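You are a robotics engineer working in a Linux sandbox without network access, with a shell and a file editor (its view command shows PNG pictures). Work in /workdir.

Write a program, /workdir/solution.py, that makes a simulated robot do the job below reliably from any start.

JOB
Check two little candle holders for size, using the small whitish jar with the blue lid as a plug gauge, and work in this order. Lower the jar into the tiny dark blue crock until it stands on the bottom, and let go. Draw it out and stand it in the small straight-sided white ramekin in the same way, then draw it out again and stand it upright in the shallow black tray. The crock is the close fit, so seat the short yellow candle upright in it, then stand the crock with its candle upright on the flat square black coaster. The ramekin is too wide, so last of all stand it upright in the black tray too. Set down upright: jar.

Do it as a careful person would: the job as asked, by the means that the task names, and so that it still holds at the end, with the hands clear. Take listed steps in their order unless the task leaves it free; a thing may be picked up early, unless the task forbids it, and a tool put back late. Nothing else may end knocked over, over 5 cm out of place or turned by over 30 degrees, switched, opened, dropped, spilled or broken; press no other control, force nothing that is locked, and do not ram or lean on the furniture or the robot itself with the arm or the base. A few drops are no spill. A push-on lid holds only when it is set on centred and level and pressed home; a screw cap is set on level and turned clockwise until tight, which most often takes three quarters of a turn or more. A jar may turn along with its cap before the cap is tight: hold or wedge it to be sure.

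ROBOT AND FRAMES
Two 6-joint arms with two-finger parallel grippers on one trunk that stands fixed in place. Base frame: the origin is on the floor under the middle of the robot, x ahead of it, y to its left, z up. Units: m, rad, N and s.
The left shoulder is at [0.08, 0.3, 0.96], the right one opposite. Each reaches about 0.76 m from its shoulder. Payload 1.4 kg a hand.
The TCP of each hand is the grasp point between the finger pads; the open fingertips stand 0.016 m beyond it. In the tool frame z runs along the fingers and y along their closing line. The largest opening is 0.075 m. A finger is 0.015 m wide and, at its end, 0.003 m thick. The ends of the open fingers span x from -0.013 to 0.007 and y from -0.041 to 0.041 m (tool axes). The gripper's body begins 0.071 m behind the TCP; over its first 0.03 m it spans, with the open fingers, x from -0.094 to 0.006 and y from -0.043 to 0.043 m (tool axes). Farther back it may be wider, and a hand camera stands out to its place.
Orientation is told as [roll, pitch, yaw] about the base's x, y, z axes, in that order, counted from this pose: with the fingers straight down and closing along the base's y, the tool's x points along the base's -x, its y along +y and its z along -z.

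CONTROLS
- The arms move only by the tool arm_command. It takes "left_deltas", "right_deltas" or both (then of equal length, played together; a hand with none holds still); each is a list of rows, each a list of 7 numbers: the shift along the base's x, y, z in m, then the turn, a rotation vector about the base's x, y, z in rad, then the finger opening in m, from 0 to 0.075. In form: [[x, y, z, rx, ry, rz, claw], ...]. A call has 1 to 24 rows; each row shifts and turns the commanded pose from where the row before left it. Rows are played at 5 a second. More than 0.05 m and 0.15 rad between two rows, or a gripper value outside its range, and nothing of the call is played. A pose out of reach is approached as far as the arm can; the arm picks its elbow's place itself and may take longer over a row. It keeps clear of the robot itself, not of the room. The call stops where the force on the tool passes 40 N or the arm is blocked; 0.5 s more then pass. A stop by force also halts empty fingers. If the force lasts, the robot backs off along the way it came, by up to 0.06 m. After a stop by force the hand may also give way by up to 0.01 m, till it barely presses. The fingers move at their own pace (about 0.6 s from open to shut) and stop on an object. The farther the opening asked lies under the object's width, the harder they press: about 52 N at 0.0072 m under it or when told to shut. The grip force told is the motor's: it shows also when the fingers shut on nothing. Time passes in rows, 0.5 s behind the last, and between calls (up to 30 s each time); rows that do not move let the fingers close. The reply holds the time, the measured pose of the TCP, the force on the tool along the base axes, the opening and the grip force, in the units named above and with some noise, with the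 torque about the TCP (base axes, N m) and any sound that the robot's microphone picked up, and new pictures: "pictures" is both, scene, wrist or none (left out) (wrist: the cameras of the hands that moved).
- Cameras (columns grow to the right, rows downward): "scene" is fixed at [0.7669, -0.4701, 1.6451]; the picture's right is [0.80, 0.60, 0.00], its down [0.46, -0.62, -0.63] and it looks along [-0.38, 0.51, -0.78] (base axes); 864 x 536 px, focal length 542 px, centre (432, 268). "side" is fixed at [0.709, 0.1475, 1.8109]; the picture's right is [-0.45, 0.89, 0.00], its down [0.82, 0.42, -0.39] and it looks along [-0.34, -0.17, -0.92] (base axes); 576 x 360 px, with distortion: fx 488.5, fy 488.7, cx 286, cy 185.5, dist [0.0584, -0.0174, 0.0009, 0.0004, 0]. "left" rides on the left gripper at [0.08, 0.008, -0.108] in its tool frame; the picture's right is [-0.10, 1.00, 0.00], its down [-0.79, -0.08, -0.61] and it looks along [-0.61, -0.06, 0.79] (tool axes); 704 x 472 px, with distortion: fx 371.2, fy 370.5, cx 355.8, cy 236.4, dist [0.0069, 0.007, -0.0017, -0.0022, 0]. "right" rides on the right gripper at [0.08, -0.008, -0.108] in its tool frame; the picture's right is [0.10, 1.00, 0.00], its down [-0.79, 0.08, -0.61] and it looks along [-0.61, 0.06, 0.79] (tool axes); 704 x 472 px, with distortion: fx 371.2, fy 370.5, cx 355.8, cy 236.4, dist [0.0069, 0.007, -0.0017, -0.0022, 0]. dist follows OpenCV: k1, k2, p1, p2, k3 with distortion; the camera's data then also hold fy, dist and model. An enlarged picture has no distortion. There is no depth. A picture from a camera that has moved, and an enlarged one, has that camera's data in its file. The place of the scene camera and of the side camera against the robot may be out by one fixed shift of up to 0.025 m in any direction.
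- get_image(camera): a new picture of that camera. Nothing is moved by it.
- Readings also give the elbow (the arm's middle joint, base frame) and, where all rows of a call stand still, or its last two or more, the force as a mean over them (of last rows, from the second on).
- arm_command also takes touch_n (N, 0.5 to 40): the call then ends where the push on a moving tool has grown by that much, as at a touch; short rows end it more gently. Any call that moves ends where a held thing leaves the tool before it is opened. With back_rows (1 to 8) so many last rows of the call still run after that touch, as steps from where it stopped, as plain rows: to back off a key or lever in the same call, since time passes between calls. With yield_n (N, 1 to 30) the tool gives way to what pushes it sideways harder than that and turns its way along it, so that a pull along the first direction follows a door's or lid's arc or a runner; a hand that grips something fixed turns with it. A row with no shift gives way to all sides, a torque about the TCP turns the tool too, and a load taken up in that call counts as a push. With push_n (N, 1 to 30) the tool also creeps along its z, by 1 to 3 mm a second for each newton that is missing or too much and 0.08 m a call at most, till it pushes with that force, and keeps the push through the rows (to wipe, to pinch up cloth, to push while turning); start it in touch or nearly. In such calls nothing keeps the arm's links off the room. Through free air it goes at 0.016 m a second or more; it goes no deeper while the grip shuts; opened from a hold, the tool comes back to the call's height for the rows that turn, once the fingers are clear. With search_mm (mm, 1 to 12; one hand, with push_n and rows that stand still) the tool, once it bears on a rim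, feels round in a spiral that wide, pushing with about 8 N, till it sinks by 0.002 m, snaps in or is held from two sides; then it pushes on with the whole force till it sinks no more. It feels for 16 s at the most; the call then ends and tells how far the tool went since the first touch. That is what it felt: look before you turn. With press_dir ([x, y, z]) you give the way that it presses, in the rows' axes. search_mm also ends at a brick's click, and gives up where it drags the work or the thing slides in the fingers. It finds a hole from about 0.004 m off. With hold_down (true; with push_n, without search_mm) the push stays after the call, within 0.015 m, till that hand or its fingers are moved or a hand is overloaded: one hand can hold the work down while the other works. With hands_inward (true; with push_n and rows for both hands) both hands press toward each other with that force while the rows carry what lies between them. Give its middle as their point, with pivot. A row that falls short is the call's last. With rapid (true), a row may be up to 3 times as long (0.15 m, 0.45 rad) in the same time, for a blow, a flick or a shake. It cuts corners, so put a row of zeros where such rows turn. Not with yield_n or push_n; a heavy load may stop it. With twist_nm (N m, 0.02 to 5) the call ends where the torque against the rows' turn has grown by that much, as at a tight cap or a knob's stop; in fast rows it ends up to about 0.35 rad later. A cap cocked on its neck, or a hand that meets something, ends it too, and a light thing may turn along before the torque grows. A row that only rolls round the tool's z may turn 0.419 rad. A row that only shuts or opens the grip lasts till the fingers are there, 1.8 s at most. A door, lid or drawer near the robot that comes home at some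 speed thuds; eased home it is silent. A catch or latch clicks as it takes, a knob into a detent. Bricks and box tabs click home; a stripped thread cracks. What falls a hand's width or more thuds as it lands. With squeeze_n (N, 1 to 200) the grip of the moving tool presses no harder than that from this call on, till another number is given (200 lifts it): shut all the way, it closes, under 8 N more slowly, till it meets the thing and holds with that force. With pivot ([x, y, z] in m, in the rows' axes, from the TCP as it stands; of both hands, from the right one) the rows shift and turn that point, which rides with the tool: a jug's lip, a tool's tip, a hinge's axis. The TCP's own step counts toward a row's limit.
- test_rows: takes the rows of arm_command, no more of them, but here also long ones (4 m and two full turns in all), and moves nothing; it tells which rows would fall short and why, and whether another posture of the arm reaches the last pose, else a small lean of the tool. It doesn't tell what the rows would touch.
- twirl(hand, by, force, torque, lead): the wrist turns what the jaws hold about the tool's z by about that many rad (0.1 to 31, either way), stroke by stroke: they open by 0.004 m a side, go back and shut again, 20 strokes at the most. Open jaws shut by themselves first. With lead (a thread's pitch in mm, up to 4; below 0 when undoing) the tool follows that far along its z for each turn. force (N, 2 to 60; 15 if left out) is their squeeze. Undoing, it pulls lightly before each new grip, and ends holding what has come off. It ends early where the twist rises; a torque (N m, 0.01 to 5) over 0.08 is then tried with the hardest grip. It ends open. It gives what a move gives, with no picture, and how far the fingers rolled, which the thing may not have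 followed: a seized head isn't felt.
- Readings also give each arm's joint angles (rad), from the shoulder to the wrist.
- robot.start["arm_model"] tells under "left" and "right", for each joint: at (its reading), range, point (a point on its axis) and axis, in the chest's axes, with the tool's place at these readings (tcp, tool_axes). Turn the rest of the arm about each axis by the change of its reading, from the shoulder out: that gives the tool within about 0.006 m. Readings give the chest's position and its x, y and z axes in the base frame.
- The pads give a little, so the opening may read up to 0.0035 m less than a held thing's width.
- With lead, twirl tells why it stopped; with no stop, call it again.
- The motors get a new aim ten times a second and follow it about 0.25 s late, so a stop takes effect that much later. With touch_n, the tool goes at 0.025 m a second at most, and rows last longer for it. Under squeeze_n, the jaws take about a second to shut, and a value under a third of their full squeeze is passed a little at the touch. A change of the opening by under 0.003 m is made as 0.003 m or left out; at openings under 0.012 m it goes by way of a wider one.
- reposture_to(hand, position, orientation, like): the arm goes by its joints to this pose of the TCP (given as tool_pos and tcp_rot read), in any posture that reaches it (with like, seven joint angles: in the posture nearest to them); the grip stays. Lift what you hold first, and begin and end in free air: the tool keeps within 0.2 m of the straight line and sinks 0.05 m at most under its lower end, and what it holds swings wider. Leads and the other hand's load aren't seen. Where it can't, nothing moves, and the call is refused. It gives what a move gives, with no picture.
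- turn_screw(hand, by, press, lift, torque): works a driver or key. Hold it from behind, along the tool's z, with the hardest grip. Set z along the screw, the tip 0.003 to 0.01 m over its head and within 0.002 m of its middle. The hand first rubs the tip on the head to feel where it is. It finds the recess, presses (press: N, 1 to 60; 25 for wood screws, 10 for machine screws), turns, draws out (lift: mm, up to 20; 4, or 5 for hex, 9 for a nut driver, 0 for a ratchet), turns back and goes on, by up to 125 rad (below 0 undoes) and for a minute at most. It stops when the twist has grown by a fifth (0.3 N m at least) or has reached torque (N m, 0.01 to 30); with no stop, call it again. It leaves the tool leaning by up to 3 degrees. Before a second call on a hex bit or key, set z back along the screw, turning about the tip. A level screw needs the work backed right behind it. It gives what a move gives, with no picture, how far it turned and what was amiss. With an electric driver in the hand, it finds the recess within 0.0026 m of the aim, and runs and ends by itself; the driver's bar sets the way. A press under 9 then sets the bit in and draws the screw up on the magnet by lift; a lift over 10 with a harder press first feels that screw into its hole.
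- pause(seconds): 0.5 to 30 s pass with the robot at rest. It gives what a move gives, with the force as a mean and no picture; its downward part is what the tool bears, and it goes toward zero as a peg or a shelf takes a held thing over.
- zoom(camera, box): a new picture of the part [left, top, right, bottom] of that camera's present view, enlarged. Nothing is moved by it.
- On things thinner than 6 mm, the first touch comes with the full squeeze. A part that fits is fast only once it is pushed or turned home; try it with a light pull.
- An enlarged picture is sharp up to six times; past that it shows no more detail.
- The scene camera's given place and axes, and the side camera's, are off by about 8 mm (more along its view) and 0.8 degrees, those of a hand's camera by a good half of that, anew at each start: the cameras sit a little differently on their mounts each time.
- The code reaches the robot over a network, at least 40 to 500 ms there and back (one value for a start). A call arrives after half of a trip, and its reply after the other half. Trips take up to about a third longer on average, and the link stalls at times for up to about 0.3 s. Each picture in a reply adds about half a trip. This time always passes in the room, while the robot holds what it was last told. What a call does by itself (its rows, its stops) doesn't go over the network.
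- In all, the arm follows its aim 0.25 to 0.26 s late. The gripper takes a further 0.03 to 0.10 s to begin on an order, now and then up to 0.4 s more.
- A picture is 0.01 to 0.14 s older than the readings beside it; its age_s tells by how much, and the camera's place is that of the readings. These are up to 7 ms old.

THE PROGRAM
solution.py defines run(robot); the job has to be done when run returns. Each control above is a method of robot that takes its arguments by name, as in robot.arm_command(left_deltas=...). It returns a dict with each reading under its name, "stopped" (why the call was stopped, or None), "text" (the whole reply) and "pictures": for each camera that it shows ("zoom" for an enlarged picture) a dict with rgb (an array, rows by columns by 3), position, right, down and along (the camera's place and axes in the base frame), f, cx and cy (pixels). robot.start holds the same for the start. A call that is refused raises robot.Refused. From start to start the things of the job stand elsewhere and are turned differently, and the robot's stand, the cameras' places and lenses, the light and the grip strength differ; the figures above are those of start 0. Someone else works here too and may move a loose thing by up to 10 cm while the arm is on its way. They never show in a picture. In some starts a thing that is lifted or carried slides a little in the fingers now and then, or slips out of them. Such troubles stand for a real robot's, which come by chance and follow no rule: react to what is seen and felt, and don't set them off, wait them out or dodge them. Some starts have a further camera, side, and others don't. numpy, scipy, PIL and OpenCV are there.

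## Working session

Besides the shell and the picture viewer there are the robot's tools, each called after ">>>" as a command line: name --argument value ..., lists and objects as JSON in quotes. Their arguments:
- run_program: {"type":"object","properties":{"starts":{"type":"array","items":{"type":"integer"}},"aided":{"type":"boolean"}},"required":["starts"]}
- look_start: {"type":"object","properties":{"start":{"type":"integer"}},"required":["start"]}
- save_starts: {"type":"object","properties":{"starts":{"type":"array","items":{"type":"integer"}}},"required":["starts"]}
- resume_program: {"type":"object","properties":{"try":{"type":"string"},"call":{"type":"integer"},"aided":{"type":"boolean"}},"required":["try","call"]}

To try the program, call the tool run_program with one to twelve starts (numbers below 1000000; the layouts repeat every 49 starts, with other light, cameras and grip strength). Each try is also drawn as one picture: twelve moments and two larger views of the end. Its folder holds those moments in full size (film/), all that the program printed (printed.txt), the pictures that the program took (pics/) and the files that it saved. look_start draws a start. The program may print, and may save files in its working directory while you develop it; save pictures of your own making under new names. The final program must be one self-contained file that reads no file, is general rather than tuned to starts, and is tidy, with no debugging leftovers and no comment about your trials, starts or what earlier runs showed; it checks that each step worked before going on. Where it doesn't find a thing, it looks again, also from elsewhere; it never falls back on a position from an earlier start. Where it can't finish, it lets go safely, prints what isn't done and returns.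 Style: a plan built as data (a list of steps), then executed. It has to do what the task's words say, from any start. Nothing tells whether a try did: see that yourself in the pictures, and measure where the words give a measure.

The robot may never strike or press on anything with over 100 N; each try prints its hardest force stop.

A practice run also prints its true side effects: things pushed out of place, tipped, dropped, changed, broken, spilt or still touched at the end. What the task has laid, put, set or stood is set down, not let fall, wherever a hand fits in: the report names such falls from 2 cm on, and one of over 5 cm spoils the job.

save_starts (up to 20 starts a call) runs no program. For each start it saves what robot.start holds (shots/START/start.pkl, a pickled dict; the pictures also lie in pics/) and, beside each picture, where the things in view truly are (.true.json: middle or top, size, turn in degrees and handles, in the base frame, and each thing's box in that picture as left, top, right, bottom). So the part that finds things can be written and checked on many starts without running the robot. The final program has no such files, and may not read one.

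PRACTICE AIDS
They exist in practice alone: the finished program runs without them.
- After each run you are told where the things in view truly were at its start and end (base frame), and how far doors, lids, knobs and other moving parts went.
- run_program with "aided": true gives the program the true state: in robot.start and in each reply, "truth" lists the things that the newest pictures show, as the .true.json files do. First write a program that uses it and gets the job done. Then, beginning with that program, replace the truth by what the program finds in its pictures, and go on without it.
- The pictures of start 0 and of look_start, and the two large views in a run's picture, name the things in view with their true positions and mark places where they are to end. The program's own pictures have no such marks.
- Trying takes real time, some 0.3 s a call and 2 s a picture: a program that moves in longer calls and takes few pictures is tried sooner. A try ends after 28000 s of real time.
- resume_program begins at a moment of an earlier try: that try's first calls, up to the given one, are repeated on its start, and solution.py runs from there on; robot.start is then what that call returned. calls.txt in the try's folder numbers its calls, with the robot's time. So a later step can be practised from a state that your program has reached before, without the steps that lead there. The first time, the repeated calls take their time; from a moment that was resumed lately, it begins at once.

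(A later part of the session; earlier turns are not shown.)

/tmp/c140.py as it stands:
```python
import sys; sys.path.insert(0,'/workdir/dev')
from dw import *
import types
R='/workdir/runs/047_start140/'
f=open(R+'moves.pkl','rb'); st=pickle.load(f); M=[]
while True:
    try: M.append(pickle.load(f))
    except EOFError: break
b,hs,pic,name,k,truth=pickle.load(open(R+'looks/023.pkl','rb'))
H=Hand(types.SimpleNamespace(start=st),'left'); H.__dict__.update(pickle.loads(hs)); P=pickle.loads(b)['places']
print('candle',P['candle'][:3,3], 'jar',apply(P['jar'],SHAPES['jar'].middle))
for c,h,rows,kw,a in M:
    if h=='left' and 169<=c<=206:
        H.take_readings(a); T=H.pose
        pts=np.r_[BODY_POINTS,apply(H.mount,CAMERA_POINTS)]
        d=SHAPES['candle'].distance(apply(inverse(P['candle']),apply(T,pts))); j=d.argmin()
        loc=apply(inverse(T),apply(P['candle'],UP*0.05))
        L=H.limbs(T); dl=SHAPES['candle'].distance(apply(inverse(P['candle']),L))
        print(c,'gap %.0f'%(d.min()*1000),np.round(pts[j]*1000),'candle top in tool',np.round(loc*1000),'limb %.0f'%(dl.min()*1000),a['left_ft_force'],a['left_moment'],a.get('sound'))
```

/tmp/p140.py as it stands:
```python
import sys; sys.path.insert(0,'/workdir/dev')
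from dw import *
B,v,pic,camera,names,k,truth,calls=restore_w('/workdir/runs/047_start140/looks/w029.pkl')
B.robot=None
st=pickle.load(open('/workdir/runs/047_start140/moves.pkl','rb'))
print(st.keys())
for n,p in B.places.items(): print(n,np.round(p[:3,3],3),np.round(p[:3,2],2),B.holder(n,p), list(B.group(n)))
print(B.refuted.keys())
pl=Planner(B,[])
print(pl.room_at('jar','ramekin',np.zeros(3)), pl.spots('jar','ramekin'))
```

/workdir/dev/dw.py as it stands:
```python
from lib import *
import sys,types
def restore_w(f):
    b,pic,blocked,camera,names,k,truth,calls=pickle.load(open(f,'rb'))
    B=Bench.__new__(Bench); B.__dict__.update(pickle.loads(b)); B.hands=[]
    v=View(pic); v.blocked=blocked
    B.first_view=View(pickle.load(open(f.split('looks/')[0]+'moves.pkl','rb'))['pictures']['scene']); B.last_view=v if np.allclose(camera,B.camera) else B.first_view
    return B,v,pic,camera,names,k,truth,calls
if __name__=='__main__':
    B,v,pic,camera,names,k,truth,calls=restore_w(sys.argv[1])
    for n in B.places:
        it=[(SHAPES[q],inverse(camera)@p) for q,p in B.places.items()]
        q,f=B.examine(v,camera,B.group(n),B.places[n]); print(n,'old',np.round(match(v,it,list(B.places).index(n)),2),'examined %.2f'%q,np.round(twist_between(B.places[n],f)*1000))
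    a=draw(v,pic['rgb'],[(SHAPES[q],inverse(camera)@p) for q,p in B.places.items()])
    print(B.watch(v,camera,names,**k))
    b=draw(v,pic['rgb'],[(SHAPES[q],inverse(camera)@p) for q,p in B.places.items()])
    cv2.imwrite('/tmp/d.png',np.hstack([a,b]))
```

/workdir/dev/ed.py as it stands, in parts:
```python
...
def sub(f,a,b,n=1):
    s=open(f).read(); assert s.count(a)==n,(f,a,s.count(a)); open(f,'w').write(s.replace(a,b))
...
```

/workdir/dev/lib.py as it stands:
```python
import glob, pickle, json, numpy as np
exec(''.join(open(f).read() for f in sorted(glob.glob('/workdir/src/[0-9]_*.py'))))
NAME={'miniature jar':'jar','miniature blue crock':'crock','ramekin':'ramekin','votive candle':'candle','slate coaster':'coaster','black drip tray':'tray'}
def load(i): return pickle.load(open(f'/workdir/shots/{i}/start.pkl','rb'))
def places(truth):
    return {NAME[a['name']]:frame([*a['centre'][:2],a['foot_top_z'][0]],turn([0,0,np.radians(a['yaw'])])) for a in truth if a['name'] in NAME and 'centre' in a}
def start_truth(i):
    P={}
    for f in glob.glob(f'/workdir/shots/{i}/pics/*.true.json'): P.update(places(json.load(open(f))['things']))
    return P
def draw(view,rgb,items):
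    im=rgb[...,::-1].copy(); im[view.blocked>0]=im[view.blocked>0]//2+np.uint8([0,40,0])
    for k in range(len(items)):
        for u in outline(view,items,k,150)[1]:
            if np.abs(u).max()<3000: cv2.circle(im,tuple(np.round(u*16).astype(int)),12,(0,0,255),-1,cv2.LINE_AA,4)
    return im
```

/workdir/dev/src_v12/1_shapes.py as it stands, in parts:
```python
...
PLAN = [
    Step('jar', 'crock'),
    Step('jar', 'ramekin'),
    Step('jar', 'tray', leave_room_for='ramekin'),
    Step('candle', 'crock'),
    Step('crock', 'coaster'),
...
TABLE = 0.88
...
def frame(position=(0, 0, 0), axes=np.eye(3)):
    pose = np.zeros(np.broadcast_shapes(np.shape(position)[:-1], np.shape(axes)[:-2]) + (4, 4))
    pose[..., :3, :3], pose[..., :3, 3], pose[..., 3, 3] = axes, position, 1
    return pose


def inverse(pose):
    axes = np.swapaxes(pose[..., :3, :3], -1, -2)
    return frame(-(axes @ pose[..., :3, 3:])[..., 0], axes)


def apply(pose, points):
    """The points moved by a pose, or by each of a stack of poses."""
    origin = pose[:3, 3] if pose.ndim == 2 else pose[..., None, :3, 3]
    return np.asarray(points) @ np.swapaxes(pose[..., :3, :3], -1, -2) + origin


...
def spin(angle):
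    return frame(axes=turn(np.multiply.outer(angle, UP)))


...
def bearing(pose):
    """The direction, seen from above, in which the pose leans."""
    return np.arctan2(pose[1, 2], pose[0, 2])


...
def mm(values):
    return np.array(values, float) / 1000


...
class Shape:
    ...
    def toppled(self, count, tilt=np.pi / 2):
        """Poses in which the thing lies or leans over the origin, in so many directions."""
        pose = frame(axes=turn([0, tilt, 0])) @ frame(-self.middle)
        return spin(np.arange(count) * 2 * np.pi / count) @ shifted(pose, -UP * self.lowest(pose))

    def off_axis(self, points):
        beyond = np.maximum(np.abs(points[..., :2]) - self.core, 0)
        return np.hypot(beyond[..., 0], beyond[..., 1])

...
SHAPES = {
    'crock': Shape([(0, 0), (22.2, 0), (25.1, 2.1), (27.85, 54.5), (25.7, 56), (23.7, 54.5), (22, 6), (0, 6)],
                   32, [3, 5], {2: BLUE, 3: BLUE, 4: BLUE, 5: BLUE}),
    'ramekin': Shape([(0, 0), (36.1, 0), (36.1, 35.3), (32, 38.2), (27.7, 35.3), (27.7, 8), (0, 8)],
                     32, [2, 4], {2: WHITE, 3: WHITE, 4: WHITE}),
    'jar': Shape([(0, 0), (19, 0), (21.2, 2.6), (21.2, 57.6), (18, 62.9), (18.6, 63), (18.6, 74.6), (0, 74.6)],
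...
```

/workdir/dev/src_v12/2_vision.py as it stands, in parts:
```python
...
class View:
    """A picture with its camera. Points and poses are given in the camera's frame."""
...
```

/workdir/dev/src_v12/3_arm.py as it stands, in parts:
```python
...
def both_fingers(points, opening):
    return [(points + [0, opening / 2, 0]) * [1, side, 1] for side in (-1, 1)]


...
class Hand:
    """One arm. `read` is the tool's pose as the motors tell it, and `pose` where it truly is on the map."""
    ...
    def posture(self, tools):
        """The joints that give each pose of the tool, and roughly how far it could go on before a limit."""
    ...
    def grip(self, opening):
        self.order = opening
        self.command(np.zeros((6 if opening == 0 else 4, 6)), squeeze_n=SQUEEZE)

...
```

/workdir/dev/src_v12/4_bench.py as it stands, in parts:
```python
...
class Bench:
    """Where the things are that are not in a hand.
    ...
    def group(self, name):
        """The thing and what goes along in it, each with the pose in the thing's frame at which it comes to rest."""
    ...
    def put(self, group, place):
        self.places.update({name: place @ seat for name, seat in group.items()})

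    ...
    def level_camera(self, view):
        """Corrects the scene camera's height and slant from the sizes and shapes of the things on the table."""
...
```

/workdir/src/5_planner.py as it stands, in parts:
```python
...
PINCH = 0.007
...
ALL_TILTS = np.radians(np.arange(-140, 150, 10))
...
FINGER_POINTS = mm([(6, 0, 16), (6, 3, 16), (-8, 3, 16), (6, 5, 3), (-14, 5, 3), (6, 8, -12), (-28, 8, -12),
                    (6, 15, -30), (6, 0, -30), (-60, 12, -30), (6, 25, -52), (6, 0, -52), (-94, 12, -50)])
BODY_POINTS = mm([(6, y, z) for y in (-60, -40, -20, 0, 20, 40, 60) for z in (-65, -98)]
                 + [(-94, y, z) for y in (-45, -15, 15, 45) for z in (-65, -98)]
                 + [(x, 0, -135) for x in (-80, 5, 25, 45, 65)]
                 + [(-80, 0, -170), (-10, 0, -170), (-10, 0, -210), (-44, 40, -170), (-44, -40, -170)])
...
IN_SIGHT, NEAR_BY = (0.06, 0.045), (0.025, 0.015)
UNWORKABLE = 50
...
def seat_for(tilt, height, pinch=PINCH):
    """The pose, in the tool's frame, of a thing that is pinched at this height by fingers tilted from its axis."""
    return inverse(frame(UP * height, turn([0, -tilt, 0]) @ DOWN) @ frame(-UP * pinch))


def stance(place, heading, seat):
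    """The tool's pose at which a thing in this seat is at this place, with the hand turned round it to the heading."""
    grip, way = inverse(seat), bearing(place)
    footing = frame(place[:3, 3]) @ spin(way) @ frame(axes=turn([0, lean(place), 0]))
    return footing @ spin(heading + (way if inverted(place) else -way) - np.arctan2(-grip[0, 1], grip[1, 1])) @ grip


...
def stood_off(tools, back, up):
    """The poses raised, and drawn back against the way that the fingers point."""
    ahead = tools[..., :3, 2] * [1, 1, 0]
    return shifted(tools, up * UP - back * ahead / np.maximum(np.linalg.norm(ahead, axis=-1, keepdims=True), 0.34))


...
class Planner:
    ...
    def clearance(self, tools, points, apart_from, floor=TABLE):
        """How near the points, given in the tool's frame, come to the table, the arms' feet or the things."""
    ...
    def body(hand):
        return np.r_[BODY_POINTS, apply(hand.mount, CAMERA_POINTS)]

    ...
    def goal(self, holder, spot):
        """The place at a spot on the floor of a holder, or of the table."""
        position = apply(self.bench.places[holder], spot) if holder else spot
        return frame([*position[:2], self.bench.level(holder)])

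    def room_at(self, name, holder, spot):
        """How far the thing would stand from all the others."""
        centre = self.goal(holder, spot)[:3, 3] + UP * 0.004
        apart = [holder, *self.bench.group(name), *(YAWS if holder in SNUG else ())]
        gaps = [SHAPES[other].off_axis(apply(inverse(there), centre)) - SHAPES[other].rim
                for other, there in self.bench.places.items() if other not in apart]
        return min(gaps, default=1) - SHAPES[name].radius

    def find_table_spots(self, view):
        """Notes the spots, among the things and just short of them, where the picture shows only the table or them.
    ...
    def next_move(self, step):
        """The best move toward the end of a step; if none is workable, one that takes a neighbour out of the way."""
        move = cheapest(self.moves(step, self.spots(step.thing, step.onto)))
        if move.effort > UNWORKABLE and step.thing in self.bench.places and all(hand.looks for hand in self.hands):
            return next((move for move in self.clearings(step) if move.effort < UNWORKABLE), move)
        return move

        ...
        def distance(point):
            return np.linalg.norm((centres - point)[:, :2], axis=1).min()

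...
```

View /tmp/k.png

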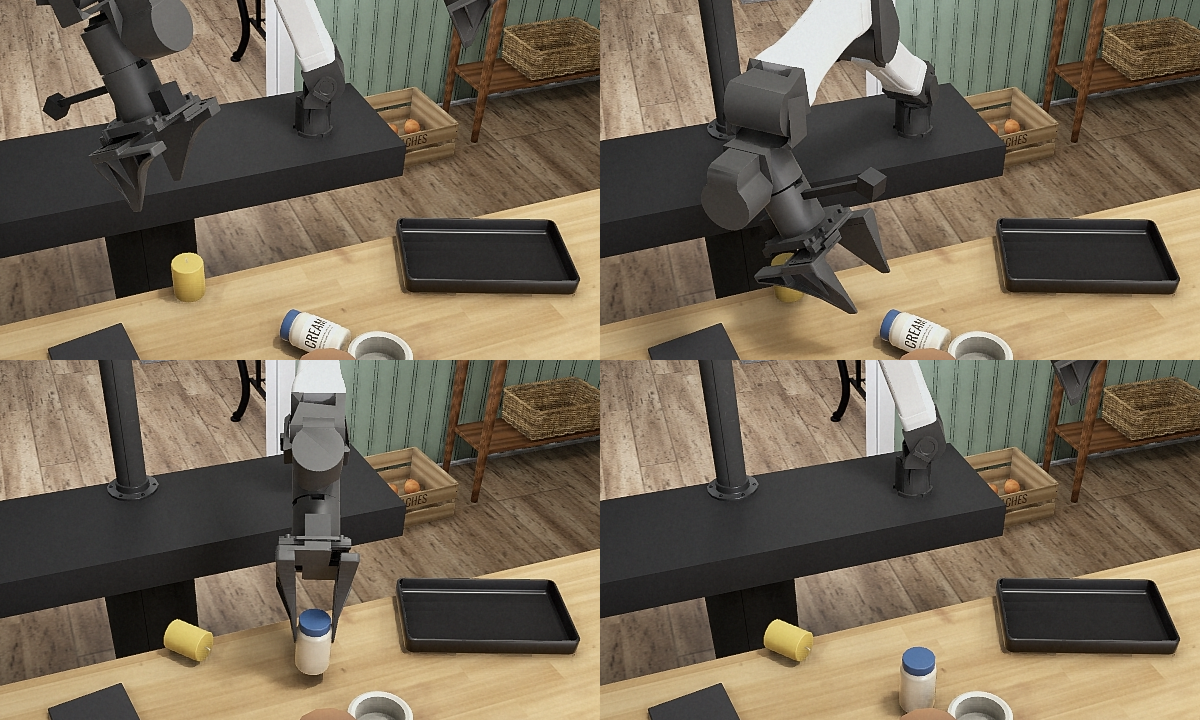

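```bash
cd /workdir && ls runs/046_start41 runs/046_start41/pics | head -150 | tr '\n' ' '; cat runs/046_start41/printed.txt; cat dev/ed.py; cat dev/build.sh; ls dev
```

```text
runs/046_start41: calls.txt film film.png pics printed.txt solution.py  runs/046_start41/pics: 000_left.json 000_left.png 000_right.json 000_right.png 000_scene.json 000_scene.png 000_side.json 000_side.png 004_scene.json 004_scene.png 005_scene.json 005_scene.png 009_scene.json 009_scene.png 010_right.json 010_right.png 013_scene.json 013_scene.png 014_right.json 014_right.png 017_right.json 017_right.png 021_right.json 021_right.png 036_scene.json 036_scene.png 037_right.json 037_right.png 040_right.json 040_right.png 045_right.json 045_right.png 050_right.json 050_right.png 062_right.json 062_right.png 065_scene.json 065_scene.png 066_right.json 066_right.png 069_right.json 069_right.png 076_right.json 076_right.png 095_scene.json 095_scene.png 096_right.json 096_right.png 099_right.json 099_right.png 103_right.json 103_right.png 108_right.json 108_right.png 118_right.json 118_right.png 125_scene.json 125_scene.png 126_left.json 126_left.png 129_scene.json 129_scene.png 130_left.json 130_left.png 133_left.json 133_left.png 136_left.json 136_left.png 155_scene.json 155_scene.png 156_zoom.json 156_zoom.png 157_scene.json 157_scene.png 158_zoom.json 158_zoom.png 159_scene.json 159_scene.png 160_zoom.json 160_zoom.png 164_scene.json 164_scene.png 165_left.json 165_left.png 171_scene.json 171_scene.png 172_right.json 172_right.png 176_scene.json 176_scene.png 177_zoom.json 177_zoom.png 178_scene.json 178_scene.png 179_zoom.json 179_zoom.png 180_scene.json 180_scene.png 181_zoom.json 181_zoom.png 185_scene.json 185_scene.png 186_left.json 186_left.png 191_scene.json 191_scene.png 192_right.json 192_right.png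 194_scene.json 194_scene.png 195_zoom.json 195_zoom.png 196_scene.json 196_scene.png 197_zoom.json 197_zoom.png 198_scene.json 198_scene.png 199_zoom.json 199_zoom.png 203_scene.json 203_scene.png 204_left.json 204_left.png 210_scene.json 210_scene.png 211_right.json 211_right.png 214_scene.json 214_scene.png 215_zoom.json 215_zoom.png 216_scene.json 216_scene.png 217_zoom.json 217_zoom.png 218_scene.json 218_scene.png 219_zoom.json 219_zoom.png 221_scene.json Setback: the jar has slipped out of the fingers.
Setback: no hand can move the jar.
Setback: no hand can move the jar.
Setback: no hand can move the jar.
Setback: no hand can move the jar.
Setback: no hand can move the jar.
Setback: no hand can move the jar.
Setback: no hand can move the jar.
Setback: no hand can move the jar.
Setback: no hand can move the jar.
Setback: no hand can move the jar.
Setback: no hand can move the jar.
Setback: no hand can move the jar.
Not done: standing the jar in or on the tray.
Not done: standing the candle in or on the crock.
Not done: standing the crock in or on the coaster.
Not done: standing the ramekin in or on the tray.
S,V,A,B,P,W=['/workdir/src/%s.py'%n for n in ('1_shapes','2_vision','3_arm','4_bench','5_planner','6_work')]
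def sub(f,a,b,n=1):
    s=open(f).read(); assert s.count(a)==n,(f,a,s.count(a)); open(f,'w').write(s.replace(a,b))
def span(f,a,b,new):
    s=open(f).read(); assert s.count(a)==1,(a,s.count(a)); i=s.index(a); j=s.index(b,i+1) if b else len(s); open(f,'w').write(s[:i]+new+s[j:])
#!/bin/bash
cd /workdir
if [ "$1" = final ]; then cat src/[0-9]_*.py > solution.py; else cat src/[0-9]_*.py dev/hook.py > solution.py; fi
if [ "$1" = knock -o "$1" = drop -o "$1" = resume ]; then cat dev/$1.py >> solution.py; echo "_WHAT='$2'.split(','); _SEED=${3:-0}" >> solution.py; fi
python -m py_compile solution.py && wc -l solution.py
__pycache__
a.png
b.png
build.sh
calib.py
calib2.py
cams.pkl
crops.py
d1.py
drop.py
dw.py
dz.py
ed.py
ex.py
falls.py
final_v12.py
fing.pkl
fing.py
fl.py
fl2.py
fp.py
fq.py
grips.py
holds.py
hook.py
kin.py
knock.py
le.py
lib.py
lm.py
ly.py
ly2.py
ly3.py
ly4.py
ly5.py
ly6.py
m0.png
m12.png
m16.png
m20.png
m24.png
m28.png
m32.png
m36.png
m4.png
m8.png
mo.py
mont.py
mv.py
nr.py
o0.txt
o1.txt
probe.py
prof.pkl
prof.py
qual.py
qual2.py
ramfit.py
reach.py
relook.py
replay.py
resume.py
rid.py
rs.sh
sb.sh
shapes.py
slips.py
src_v1
src_v10
src_v11
src_v12
src_v2
src_v3
src_v4
src_v5
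src_v6
src_v7
src_v8
src_v9
st.py
t1.py
t2.py
t3.py
t4.py
t5.py
t6.py
t7.py
t8.py
t9.py
tl.py
tp.py
tr.py
true.pkl
ts.py
tz.py
tz.sh
vis.py
vz.py
wick.py
zc.pkl
zc.py
```

View /workdir/runs/046_start41/film.png

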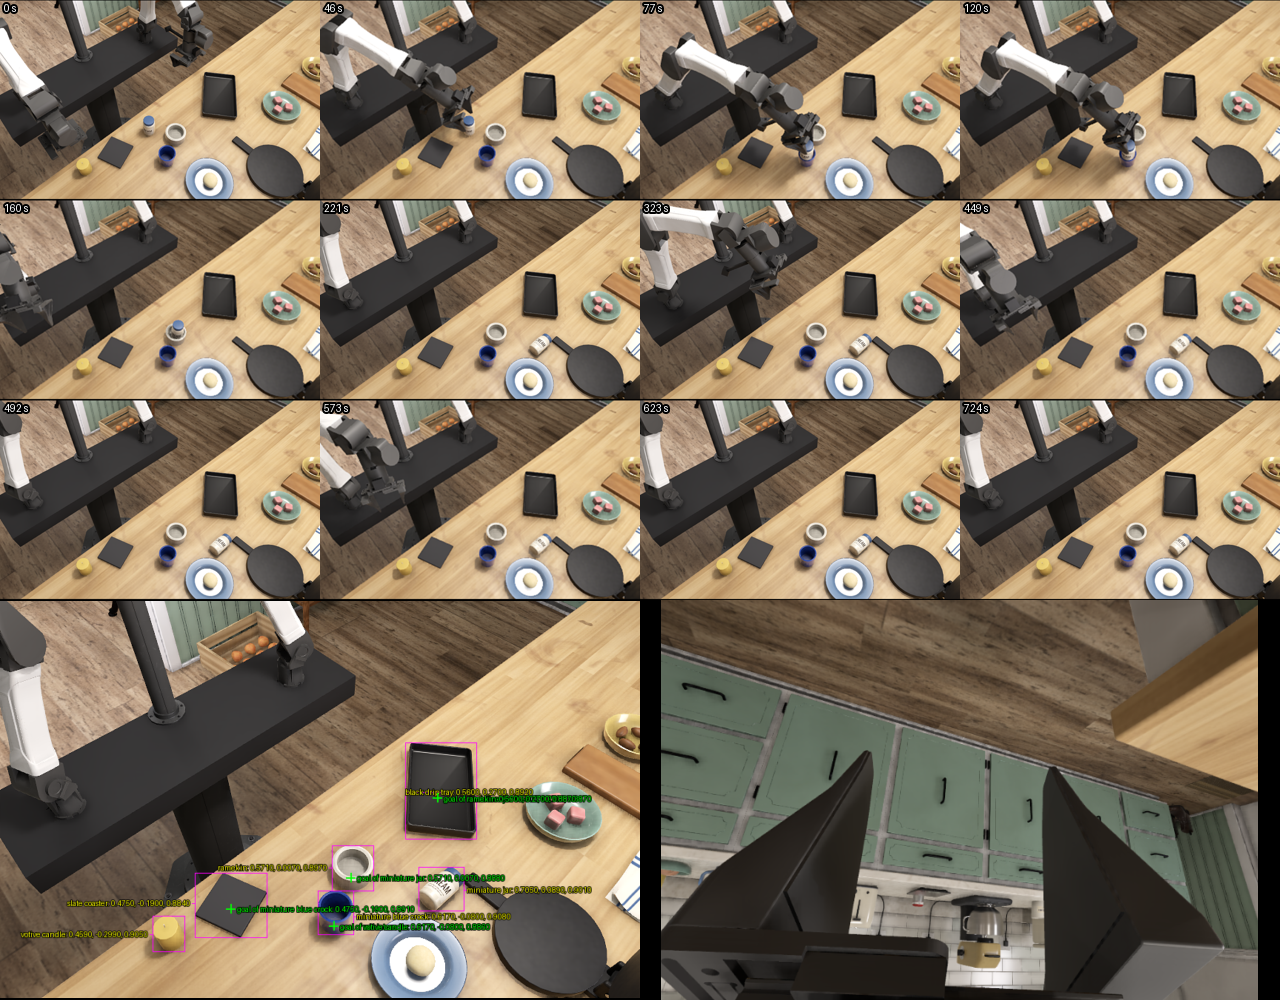

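```bash
cd /workdir/dev && cat ly6.py; ls /workdir/shots | tr '\n' ' '; cat > /tmp/r41.py <<'E'
import sys; sys.path.insert(0,'/workdir/dev')
from lib import *
import types
rb=types.SimpleNamespace(start=load(0)); H=[Hand(rb,h) for h in ('left','right')]; B=Bench(rb,H); pl=Planner(B,H)
up=lambda x,y,a=0: frame([x,y,TABLE])@spin(a)
B.places=dict(ramekin=up(.571,.037),crock=up(.617,-.06),candle=up(.459,-.299),coaster=up(.475,-.19,.3),tray=up(.56,.27,2.1))
for b in (60,75,90,105,120):
  B.places['jar']=frame([.705,.089,TABLE])@spin(np.radians(b))@SHAPES['jar'].toppled(1)[0]
  for op in (0.075,0.06,0.054):
    best=[]
    for share in (0.3,0.5,0.65,0.8):
      for tilt in ALL_TILTS:
        for pinch in (PINCH,0.012):
          seat=seat_for(tilt,share*0.0746,pinch); place=B.places['jar']
          hs=np.radians(np.arange(-180,180,4))+bearing(place)
          tools=stance(place,hs,seat); tools=np.array([stood_off(tools,*o) for o in ((0,0),(0,.014),NEAR_BY,(.06,.03))])
          sp=H[0].posture(tools).spare.min(0)
          fi=pl.clearance(tools,np.concatenate(both_fingers(FINGER_POINTS,op)),['jar']).min(0); bo=pl.clearance(tools,pl.body(H[0]),['jar']).min(0)
          m=np.minimum(np.minimum(sp,fi),bo-.003); k=m.argmax(); best.append((m[k],share,np.degrees(tilt),pinch,np.degrees(hs[k]-bearing(place)),sp[k],fi[k],bo[k]))
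    print(b,op,np.round(max(best),3))
E
python3 /tmp/r41.py
```

```text
from lib import *
import types,sys
im=[]
for f in sorted(glob.glob('/tmp/ly_*_*.pkl')):
    i,start,name,spots,end=pickle.load(open(f,'rb')); a=np.full((400,300,3),255,np.uint8)
    px=lambda p:np.int32(np.c_[(p[:,0]-.35)*600,(0.42-p[:,1])*600])
    for q in px(np.array(spots)): cv2.circle(a,tuple(map(int,q)),1,(0,160,0),-1)
    for n,p in end.items(): cv2.polylines(a,[cv2.convexHull(px(apply(p,SHAPES[n].grid.reshape(-1,3))))],True,(0,0,255) if n==name else (0,0,0)); cv2.putText(a,n[:3],tuple(map(int,px(p[None,:3,3])[0])),0,.35,(255,0,0))
    cv2.putText(a,f[8:-4],(3,15),0,.5,0); a[:,-1]=0; im.append(a)
while len(im)%5: im.append(im[0]*0)
cv2.imwrite('/tmp/d.png',np.vstack([np.hstack(im[k:k+5]) for k in range(0,len(im),5)]))
0 1 10 11 12 13 14 15 16 17 18 19 2 20 21 22 23 24 25 26 27 28 29 3 30 31 32 33 34 35 36 37 38 39 4 5 6 7 8 9 60 0.075 [-8.0e-03  5.0e-01  1.2e+02  1.2e-02 -3.6e+01 -7.0e-03 -8.0e-03  1.6e-02]
60 0.06 [-3.0e-03  8.0e-01 -9.0e+01  1.2e-02  1.4e+02 -1.0e-03 -3.0e-03  1.4e-02]
60 0.054 [-1.0e-03  8.0e-01 -9.0e+01  1.2e-02  1.4e+02 -1.0e-03 -1.0e-03  1.4e-02]
75 0.075 [-8.0e-03  8.0e-01  9.0e+01  1.2e-02 -4.0e+01 -2.0e-03 -8.0e-03  2.7e-02]
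75 0.06 [-3.0e-03  8.0e-01  9.0e+01  1.2e-02 -4.0e+01 -2.0e-03 -3.0e-03  2.7e-02]
75 0.054 [-1.0e-03  5.0e-01  9.0e+01  1.2e-02 -4.0e+01 -1.0e-03 -1.0e-03  2.7e-02]
90 0.075 [-6.0e-03  8.0e-01  9.0e+01  1.2e-02 -3.6e+01 -6.0e-03 -6.0e-03  3.7e-02]
90 0.06 [-3.0e-03  8.0e-01  8.0e+01  1.2e-02 -3.6e+01  1.0e-03 -3.0e-03  3.0e-02]
90 0.054 [-1.0e-03  8.0e-01  8.0e+01  1.2e-02 -3.6e+01  1.0e-03 -1.0e-03  3.0e-02]
105 0.075 [-2.00e-03  8.00e-01 -4.00e+01  1.20e-02  1.56e+02  5.00e-03 -2.00e-03
  8.00e-03]
105 0.06 [ 1.00e-03  8.00e-01 -4.00e+01  1.20e-02  1.56e+02  5.00e-03  1.00e-03
  8.00e-03]
105 0.054 [ 2.00e-03  8.00e-01 -4.00e+01  1.20e-02  1.56e+02  5.00e-03  2.00e-03
  8.00e-03]
120 0.075 [ 3.00e-03  8.00e-01 -4.00e+01  1.20e-02  1.64e+02  1.00e-02  3.00e-03
  9.00e-03]
120 0.06 [ 5.00e-03  8.00e-01 -4.00e+01  1.20e-02  1.64e+02  1.00e-02  5.00e-03
  9.00e-03]
120 0.054 [ 6.00e-03  8.00e-01 -4.00e+01  1.20e-02  1.64e+02  1.00e-02  6.00e-03
  9.00e-03]
```

```bash
cd /workdir/dev && cat > /tmp/plans.py <<'E'
import sys; sys.path.insert(0,'/workdir/dev')
from lib import *
import types,time
part=int(sys.argv[1])
for i in range(part,40,2):
  rb=types.SimpleNamespace(start=load(i)); H=[Hand(rb,h) for h in ('left','right')]; B=Bench(rb,H); v=View(rb.start['pictures']['scene']); B.places=start_truth(i); B.level_camera(v); pl=Planner(B,H); pl.find_table_spots(v)
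  for h in H: h.looks=1
  B.places=start_truth(i); o=[]; t=time.process_time()
  for step in PLAN:
    for k in range(4):
        m=pl.next_move(step); o.append('%s%s>%s:%.1f'%(m.grip.hand.side[0] if m.grip else '-',m.name[:3] if m.name else '-',(m.holder or 'tab')[:3],m.effort))
        if m.effort>UNWORKABLE: break
        B.put(B.group(m.name),pl.goal(m.holder,m.spot))
        if m.holder: break
  print(i,*o,'%.0fs'%(time.process_time()-t),flush=True)
E
nproc; (python3 /tmp/plans.py 0 > /tmp/old0.txt & python3 /tmp/plans.py 1 > /tmp/old1.txt; wait)
python3 - <<'E'
import sys; sys.path.insert(0,'/workdir/dev')
from ed import *
sub(P,"""        gaps = [SHAPES[other].off_axis(apply(inverse(there), centre)) - SHAPES[other].rim
""","""        gaps = [SHAPES[other].distance(apply(inverse(there), centre))
""")
sub(P,"""BODY_POINTS = mm([(6, y, z) for y in (-60, -40, -20, 0, 20, 40, 60) for z in (-65, -98)]
                 + [(-94, y, z) for y in (-45, -15, 15, 45) for z in (-65, -98)]
""","""BODY_POINTS = mm([(6, y, z) for y in range(-60, 61, 20) for z in (-65, -98)]
                 + [(-94, y, z) for y in range(-45, 46, 15) for z in (-65, -82, -98)]
""")
E
(python3 /tmp/plans.py 0 > /tmp/new0.txt & python3 /tmp/plans.py 1 > /tmp/new1.txt; wait)
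cat /tmp/old?.txt | sort -n | sed 's/ [0-9]*s$//' > /tmp/o.txt; cat /tmp/new?.txt | sort -n | sed 's/ [0-9]*s$//' > /tmp/n.txt; diff /tmp/o.txt /tmp/n.txt; cat /tmp/new?.txt | sort -n; python3 /tmp/p140.py | tail -1
```

```text
2
0 rjar>cro:0.2 rjar>ram:0.2 ljar>tra:1.1 rcan>cro:0.2 rcro>coa:0.0 lram>tra:0.8 3s
1 rjar>cro:1.2 rjar>ram:1.7 rjar>tra:1.3 rcan>cro:1.1 rcro>coa:0.7 lram>tra:1.1 3s
2 rjar>cro:0.0 rjar>ram:0.7 ljar>tra:0.7 rcan>cro:0.0 rcro>coa:0.2 lram>tra:0.3 3s
3 rjar>cro:0.4 rjar>ram:5.3 ljar>tra:0.2 rcan>cro:0.2 rcro>coa:0.1 lram>tra:0.1 3s
4 rjar>cro:4.0 rjar>ram:5.6 ljar>tra:1.7 rcan>cro:2.9 rcro>coa:1.3 lram>tra:1.6 3s
5 rjar>cro:0.7 rjar>ram:0.7 ljar>tra:0.4 rcan>cro:0.4 rcro>coa:0.2 lram>tra:0.2 3s
6 rjar>cro:0.1 rjar>ram:1.1 ljar>tra:0.2 rcan>cro:0.1 rcro>coa:0.0 lram>tra:0.1 4s
7 rjar>cro:0.7 ljar>ram:1.5 ljar>tra:0.4 rcan>cro:0.7 rcro>coa:0.4 lram>tra:0.2 3s
8 rjar>cro:2.5 lram>tab:8.1 rjar>ram:2.5 ljar>tra:0.4 rcan>cro:2.6 rcro>coa:1.0 lram>tra:0.2 6s
9 rjar>cro:0.2 ljar>ram:0.4 ljar>tra:0.0 rcan>cro:0.1 rcro>coa:0.0 lram>tra:0.0 3s
10 rjar>cro:0.7 ljar>ram:2.8 ljar>tra:0.5 rcan>cro:0.7 rcro>coa:0.4 lram>tra:0.2 3s
11 rjar>cro:1.1 rjar>ram:1.1 ljar>tra:0.4 rcan>cro:0.7 rcro>coa:0.4 lram>tra:0.2 3s
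12 rjar>cro:2.1 rjar>ram:2.1 ljar>tra:0.6 rcan>cro:1.8 rcro>coa:1.1 lram>tra:0.2 3s
13 ljar>cro:0.9 ljar>ram:0.9 ljar>tra:0.4 lcan>cro:0.7 rcro>coa:3.2 lram>tra:0.2 3s
14 rjar>cro:1.1 rjar>ram:2.0 ljar>tra:0.2 rcan>cro:1.1 rcro>coa:0.7 lram>tra:0.1 3s
15 rjar>cro:0.4 rjar>ram:0.4 ljar>tra:0.0 rcan>cro:0.4 rcro>coa:0.1 lram>tra:0.0 3s
16 rjar>cro:0.1 rjar>ram:1.0 ljar>tra:0.4 rcan>cro:0.0 rcro>coa:0.0 lram>tra:0.2 3s
17 rjar>cro:2.0 rjar>ram:2.0 ljar>tra:0.7 rcan>cro:1.1 rcro>coa:0.7 lram>tra:0.4 3s
18 ljar>cro:0.2 ljar>ram:0.5 ljar>tra:0.4 rcan>cro:0.0 rcro>coa:0.4 lram>tra:0.2 3s
19 rcro>tab:20.2 ljar>cro:0.2 ljar>ram:1.1 ljar>tra:1.0 lcan>cro:0.2 rcro>coa:0.1 lram>tra:0.6 6s
20 rjar>cro:1.1 ljar>ram:3.3 ljar>tra:0.8 rcan>cro:1.0 rcro>coa:0.5 lram>tra:0.4 3s
21 rjar>cro:0.3 rjar>ram:1.1 ljar>tra:0.2 rcan>cro:0.2 rcro>coa:0.1 lram>tra:0.2 3s
22 rjar>cro:0.2 rjar>ram:1.0 ljar>tra:1.4 rcan>cro:0.2 rcro>coa:0.0 lram>tra:0.9 3s
23 ljar>cro:0.4 ljar>ram:0.4 ljar>tra:0.0 lcan>cro:0.4 rcro>coa:0.7 lram>tra:0.0 3s
24 rjar>cro:1.1 rjar>ram:3.5 ljar>tra:0.2 rcan>cro:0.8 rcro>coa:0.4 lram>tra:0.1 3s
25 rcro>tab:19.9 ljar>cro:0.4 ljar>ram:1.6 ljar>tra:1.1 lcan>cro:0.3 rcro>coa:0.2 lram>tra:0.8 7s
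26 rjar>cro:2.0 rjar>ram:7.3 ljar>tra:0.7 rcan>cro:1.7 rcro>coa:1.0 lram>tra:0.4 3s
27 ljar>cro:1.0 ljar>ram:1.0 ljar>tra:1.1 rcan>cro:0.8 rcro>coa:0.7 lram>tra:0.5 3s
28 rjar>cro:1.0 rjar>ram:1.0 ljar>tra:0.0 rcan>cro:1.1 rcro>coa:0.7 lram>tra:0.0 3s
29 ljar>cro:2.0 ljar>ram:2.0 ljar>tra:0.9 lcan>cro:2.5 rcro>coa:3.7 lram>tra:0.4 3s
30 rjar>cro:0.6 rjar>ram:0.7 ljar>tra:0.0 rcan>cro:0.4 rcro>coa:0.4 lram>tra:0.0 3s
31 ljar>cro:0.5 ljar>ram:0.7 ljar>tra:0.4 lcan>cro:0.4 rcro>coa:1.3 lram>tra:0.3 3s
32 ljar>cro:0.0 ljar>ram:0.0 ljar>tra:0.0 lcan>cro:0.0 lcro>coa:0.1 lram>tra:0.0 4s
33 rjar>cro:1.1 rjar>ram:1.1 ljar>tra:0.0 rcan>cro:0.7 rcro>coa:0.4 lram>tra:0.0 3s
34 rcro>tab:22.0 rjar>cro:0.7 ljar>ram:0.8 ljar>tra:0.7 rcan>cro:0.5 rcro>coa:0.1 lram>tra:0.4 5s
35 ljar>cro:1.0 ljar>ram:1.1 ljar>tra:0.8 lcan>cro:0.7 rcro>coa:2.1 lram>tra:0.4 3s
36 rjar>cro:0.4 ljar>ram:2.0 ljar>tra:0.4 rcan>cro:0.4 rcro>coa:0.2 lram>tra:0.2 3s
37 rjar>cro:0.8 ljar>ram:1.0 ljar>tra:0.0 rcan>cro:0.5 rcro>coa:0.2 lram>tra:0.0 3s
38 rjar>cro:4.8 rjar>ram:4.4 ljar>tra:1.1 rcan>cro:5.9 rcro>coa:3.6 lram>tra:0.5 3s
39 rjar>cro:0.7 rjar>ram:1.8 ljar>tra:0.2 rcan>cro:0.7 rcro>coa:0.4 lram>tra:0.0 3s
0.1954045209676405 [array([0., 0., 0.])]
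```

```bash
cd /workdir/dev && python3 /tmp/c140.py | sed -n 1,10p | cut -c1-90; rm -f /tmp/ly_*.pkl; (python3 ly5.py 0 > /tmp/l0.txt & python3 ly5.py 1 > /tmp/l1.txt; wait); cat /tmp/l0.txt /tmp/l1.txt | cut -c1-3 | sort | uniq -c; grep BAD /tmp/l0.txt /tmp/l1.txt
```

```text
candle [4.22506849e-01 7.15522484e-04 8.79975319e-01] jar [0.56392745 0.11690751 0.8999115
169 gap 238 [-94. -45. -65.] candle top in tool [-327. -123.    2.] limb 324 [-4.6, 1.5, -
170 gap 37 [-94. -15. -65.] candle top in tool [-111.   -6.  -32.] limb 86 [6.0, -5.3, 2.1
173 gap 5 [-94.   0. -65.] candle top in tool [-114.   -6.  -73.] limb 80 [7.0, -8.2, 6.0]
174 gap 8 [-94.   0. -82.] candle top in tool [-118.   -3.  -93.] limb 79 [1.0, -0.7, 1.9]
175 gap -1 [-94.   0. -82.] candle top in tool [-106.   -6.  -93.] limb 68 [1.5, -0.6, 2.1
176 gap -1 [-94.   0. -82.] candle top in tool [-106.   -4.  -92.] limb 68 [-7.7, 10.2, -0
177 gap 2 [-94.   0. -82.] candle top in tool [-109.   -5.  -90.] limb 71 [-1.8, 1.7, -0.7
179 gap 14 [-94.   0. -82.] candle top in tool [-122.   -5. -101.] limb 80 [0.0, 0.6, 1.3]
180 gap 14 [-94.   0. -98.] candle top in tool [-125.   -3. -110.] limb 80 [-6.0, 5.1, -0.
Still running in the background as job /tmp/bash_jobs.1000/be68b2a8d35d (pid 17090).
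```

```bash
cat /tmp/bash_jobs.1000/be68b2a8d35d/rc; tail -20 /tmp/bash_jobs.1000/be68b2a8d35d/stdout; wc -l /tmp/l0.txt /tmp/l1.txt; cd /workdir; diff -r src dev/src_v12; md5sum solution.py
```

```text
candle [4.22506849e-01 7.15522484e-04 8.79975319e-01] jar [0.56392745 0.11690751 0.8999115
169 gap 238 [-94. -45. -65.] candle top in tool [-327. -123.    2.] limb 324 [-4.6, 1.5, -
170 gap 37 [-94. -15. -65.] candle top in tool [-111.   -6.  -32.] limb 86 [6.0, -5.3, 2.1
173 gap 5 [-94.   0. -65.] candle top in tool [-114.   -6.  -73.] limb 80 [7.0, -8.2, 6.0]
174 gap 8 [-94.   0. -82.] candle top in tool [-118.   -3.  -93.] limb 79 [1.0, -0.7, 1.9]
175 gap -1 [-94.   0. -82.] candle top in tool [-106.   -6.  -93.] limb 68 [1.5, -0.6, 2.1
176 gap -1 [-94.   0. -82.] candle top in tool [-106.   -4.  -92.] limb 68 [-7.7, 10.2, -0
177 gap 2 [-94.   0. -82.] candle top in tool [-109.   -5.  -90.] limb 71 [-1.8, 1.7, -0.7
179 gap 14 [-94.   0. -82.] candle top in tool [-122.   -5. -101.] limb 80 [0.0, 0.6, 1.3]
180 gap 14 [-94.   0. -98.] candle top in tool [-125.   -3. -110.] limb 80 [-6.0, 5.1, -0.
  75 /tmp/l0.txt
  66 /tmp/l1.txt
 141 total
diff -r src/5_planner.py dev/src_v12/5_planner.py
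14,15c14,15
< BODY_POINTS = mm([(6, y, z) for y in range(-60, 61, 20) for z in (-65, -98)]
<                  + [(-94, y, z) for y in range(-45, 46, 15) for z in (-65, -82, -98)]
---
> BODY_POINTS = mm([(6, y, z) for y in (-60, -40, -20, 0, 20, 40, 60) for z in (-65, -98)]
>                  + [(-94, y, z) for y in (-45, -15, 15, 45) for z in (-65, -98)]
171c171
<         gaps = [SHAPES[other].distance(apply(inverse(there), centre))
---
>         gaps = [SHAPES[other].off_axis(apply(inverse(there), centre)) - SHAPES[other].rim
b6ba69dfe218bcb0bca28ce6505f2e5b  solution.pycat: /tmp/bash_jobs.1000/be68b2a8d35d/rc: No such file or directory
```

```bash
cd /workdir && dev/build.sh final && cp solution.py dev/final_v13.py && rm -rf dev/src_v13 && cp -r src dev/src_v13 && md5sum solution.py && diff solution.py dev/final_v12.py; grep -n "open(\|pickle\|truth\|imwrite\|imread" solution.py
```

```text
1786 solution.py
bbc726985986125faaf489f1fa780e6b  solution.py
1108,1109c1108,1109
< BODY_POINTS = mm([(6, y, z) for y in range(-60, 61, 20) for z in (-65, -98)]
<                  + [(-94, y, z) for y in range(-45, 46, 15) for z in (-65, -82, -98)]
---
> BODY_POINTS = mm([(6, y, z) for y in (-60, -40, -20, 0, 20, 40, 60) for z in (-65, -98)]
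>                  + [(-94, y, z) for y in (-45, -15, 15, 45) for z in (-65, -98)]
1265c1265
<         gaps = [SHAPES[other].distance(apply(inverse(there), centre))
---
>         gaps = [SHAPES[other].off_axis(apply(inverse(there), centre)) - SHAPES[other].rim
```

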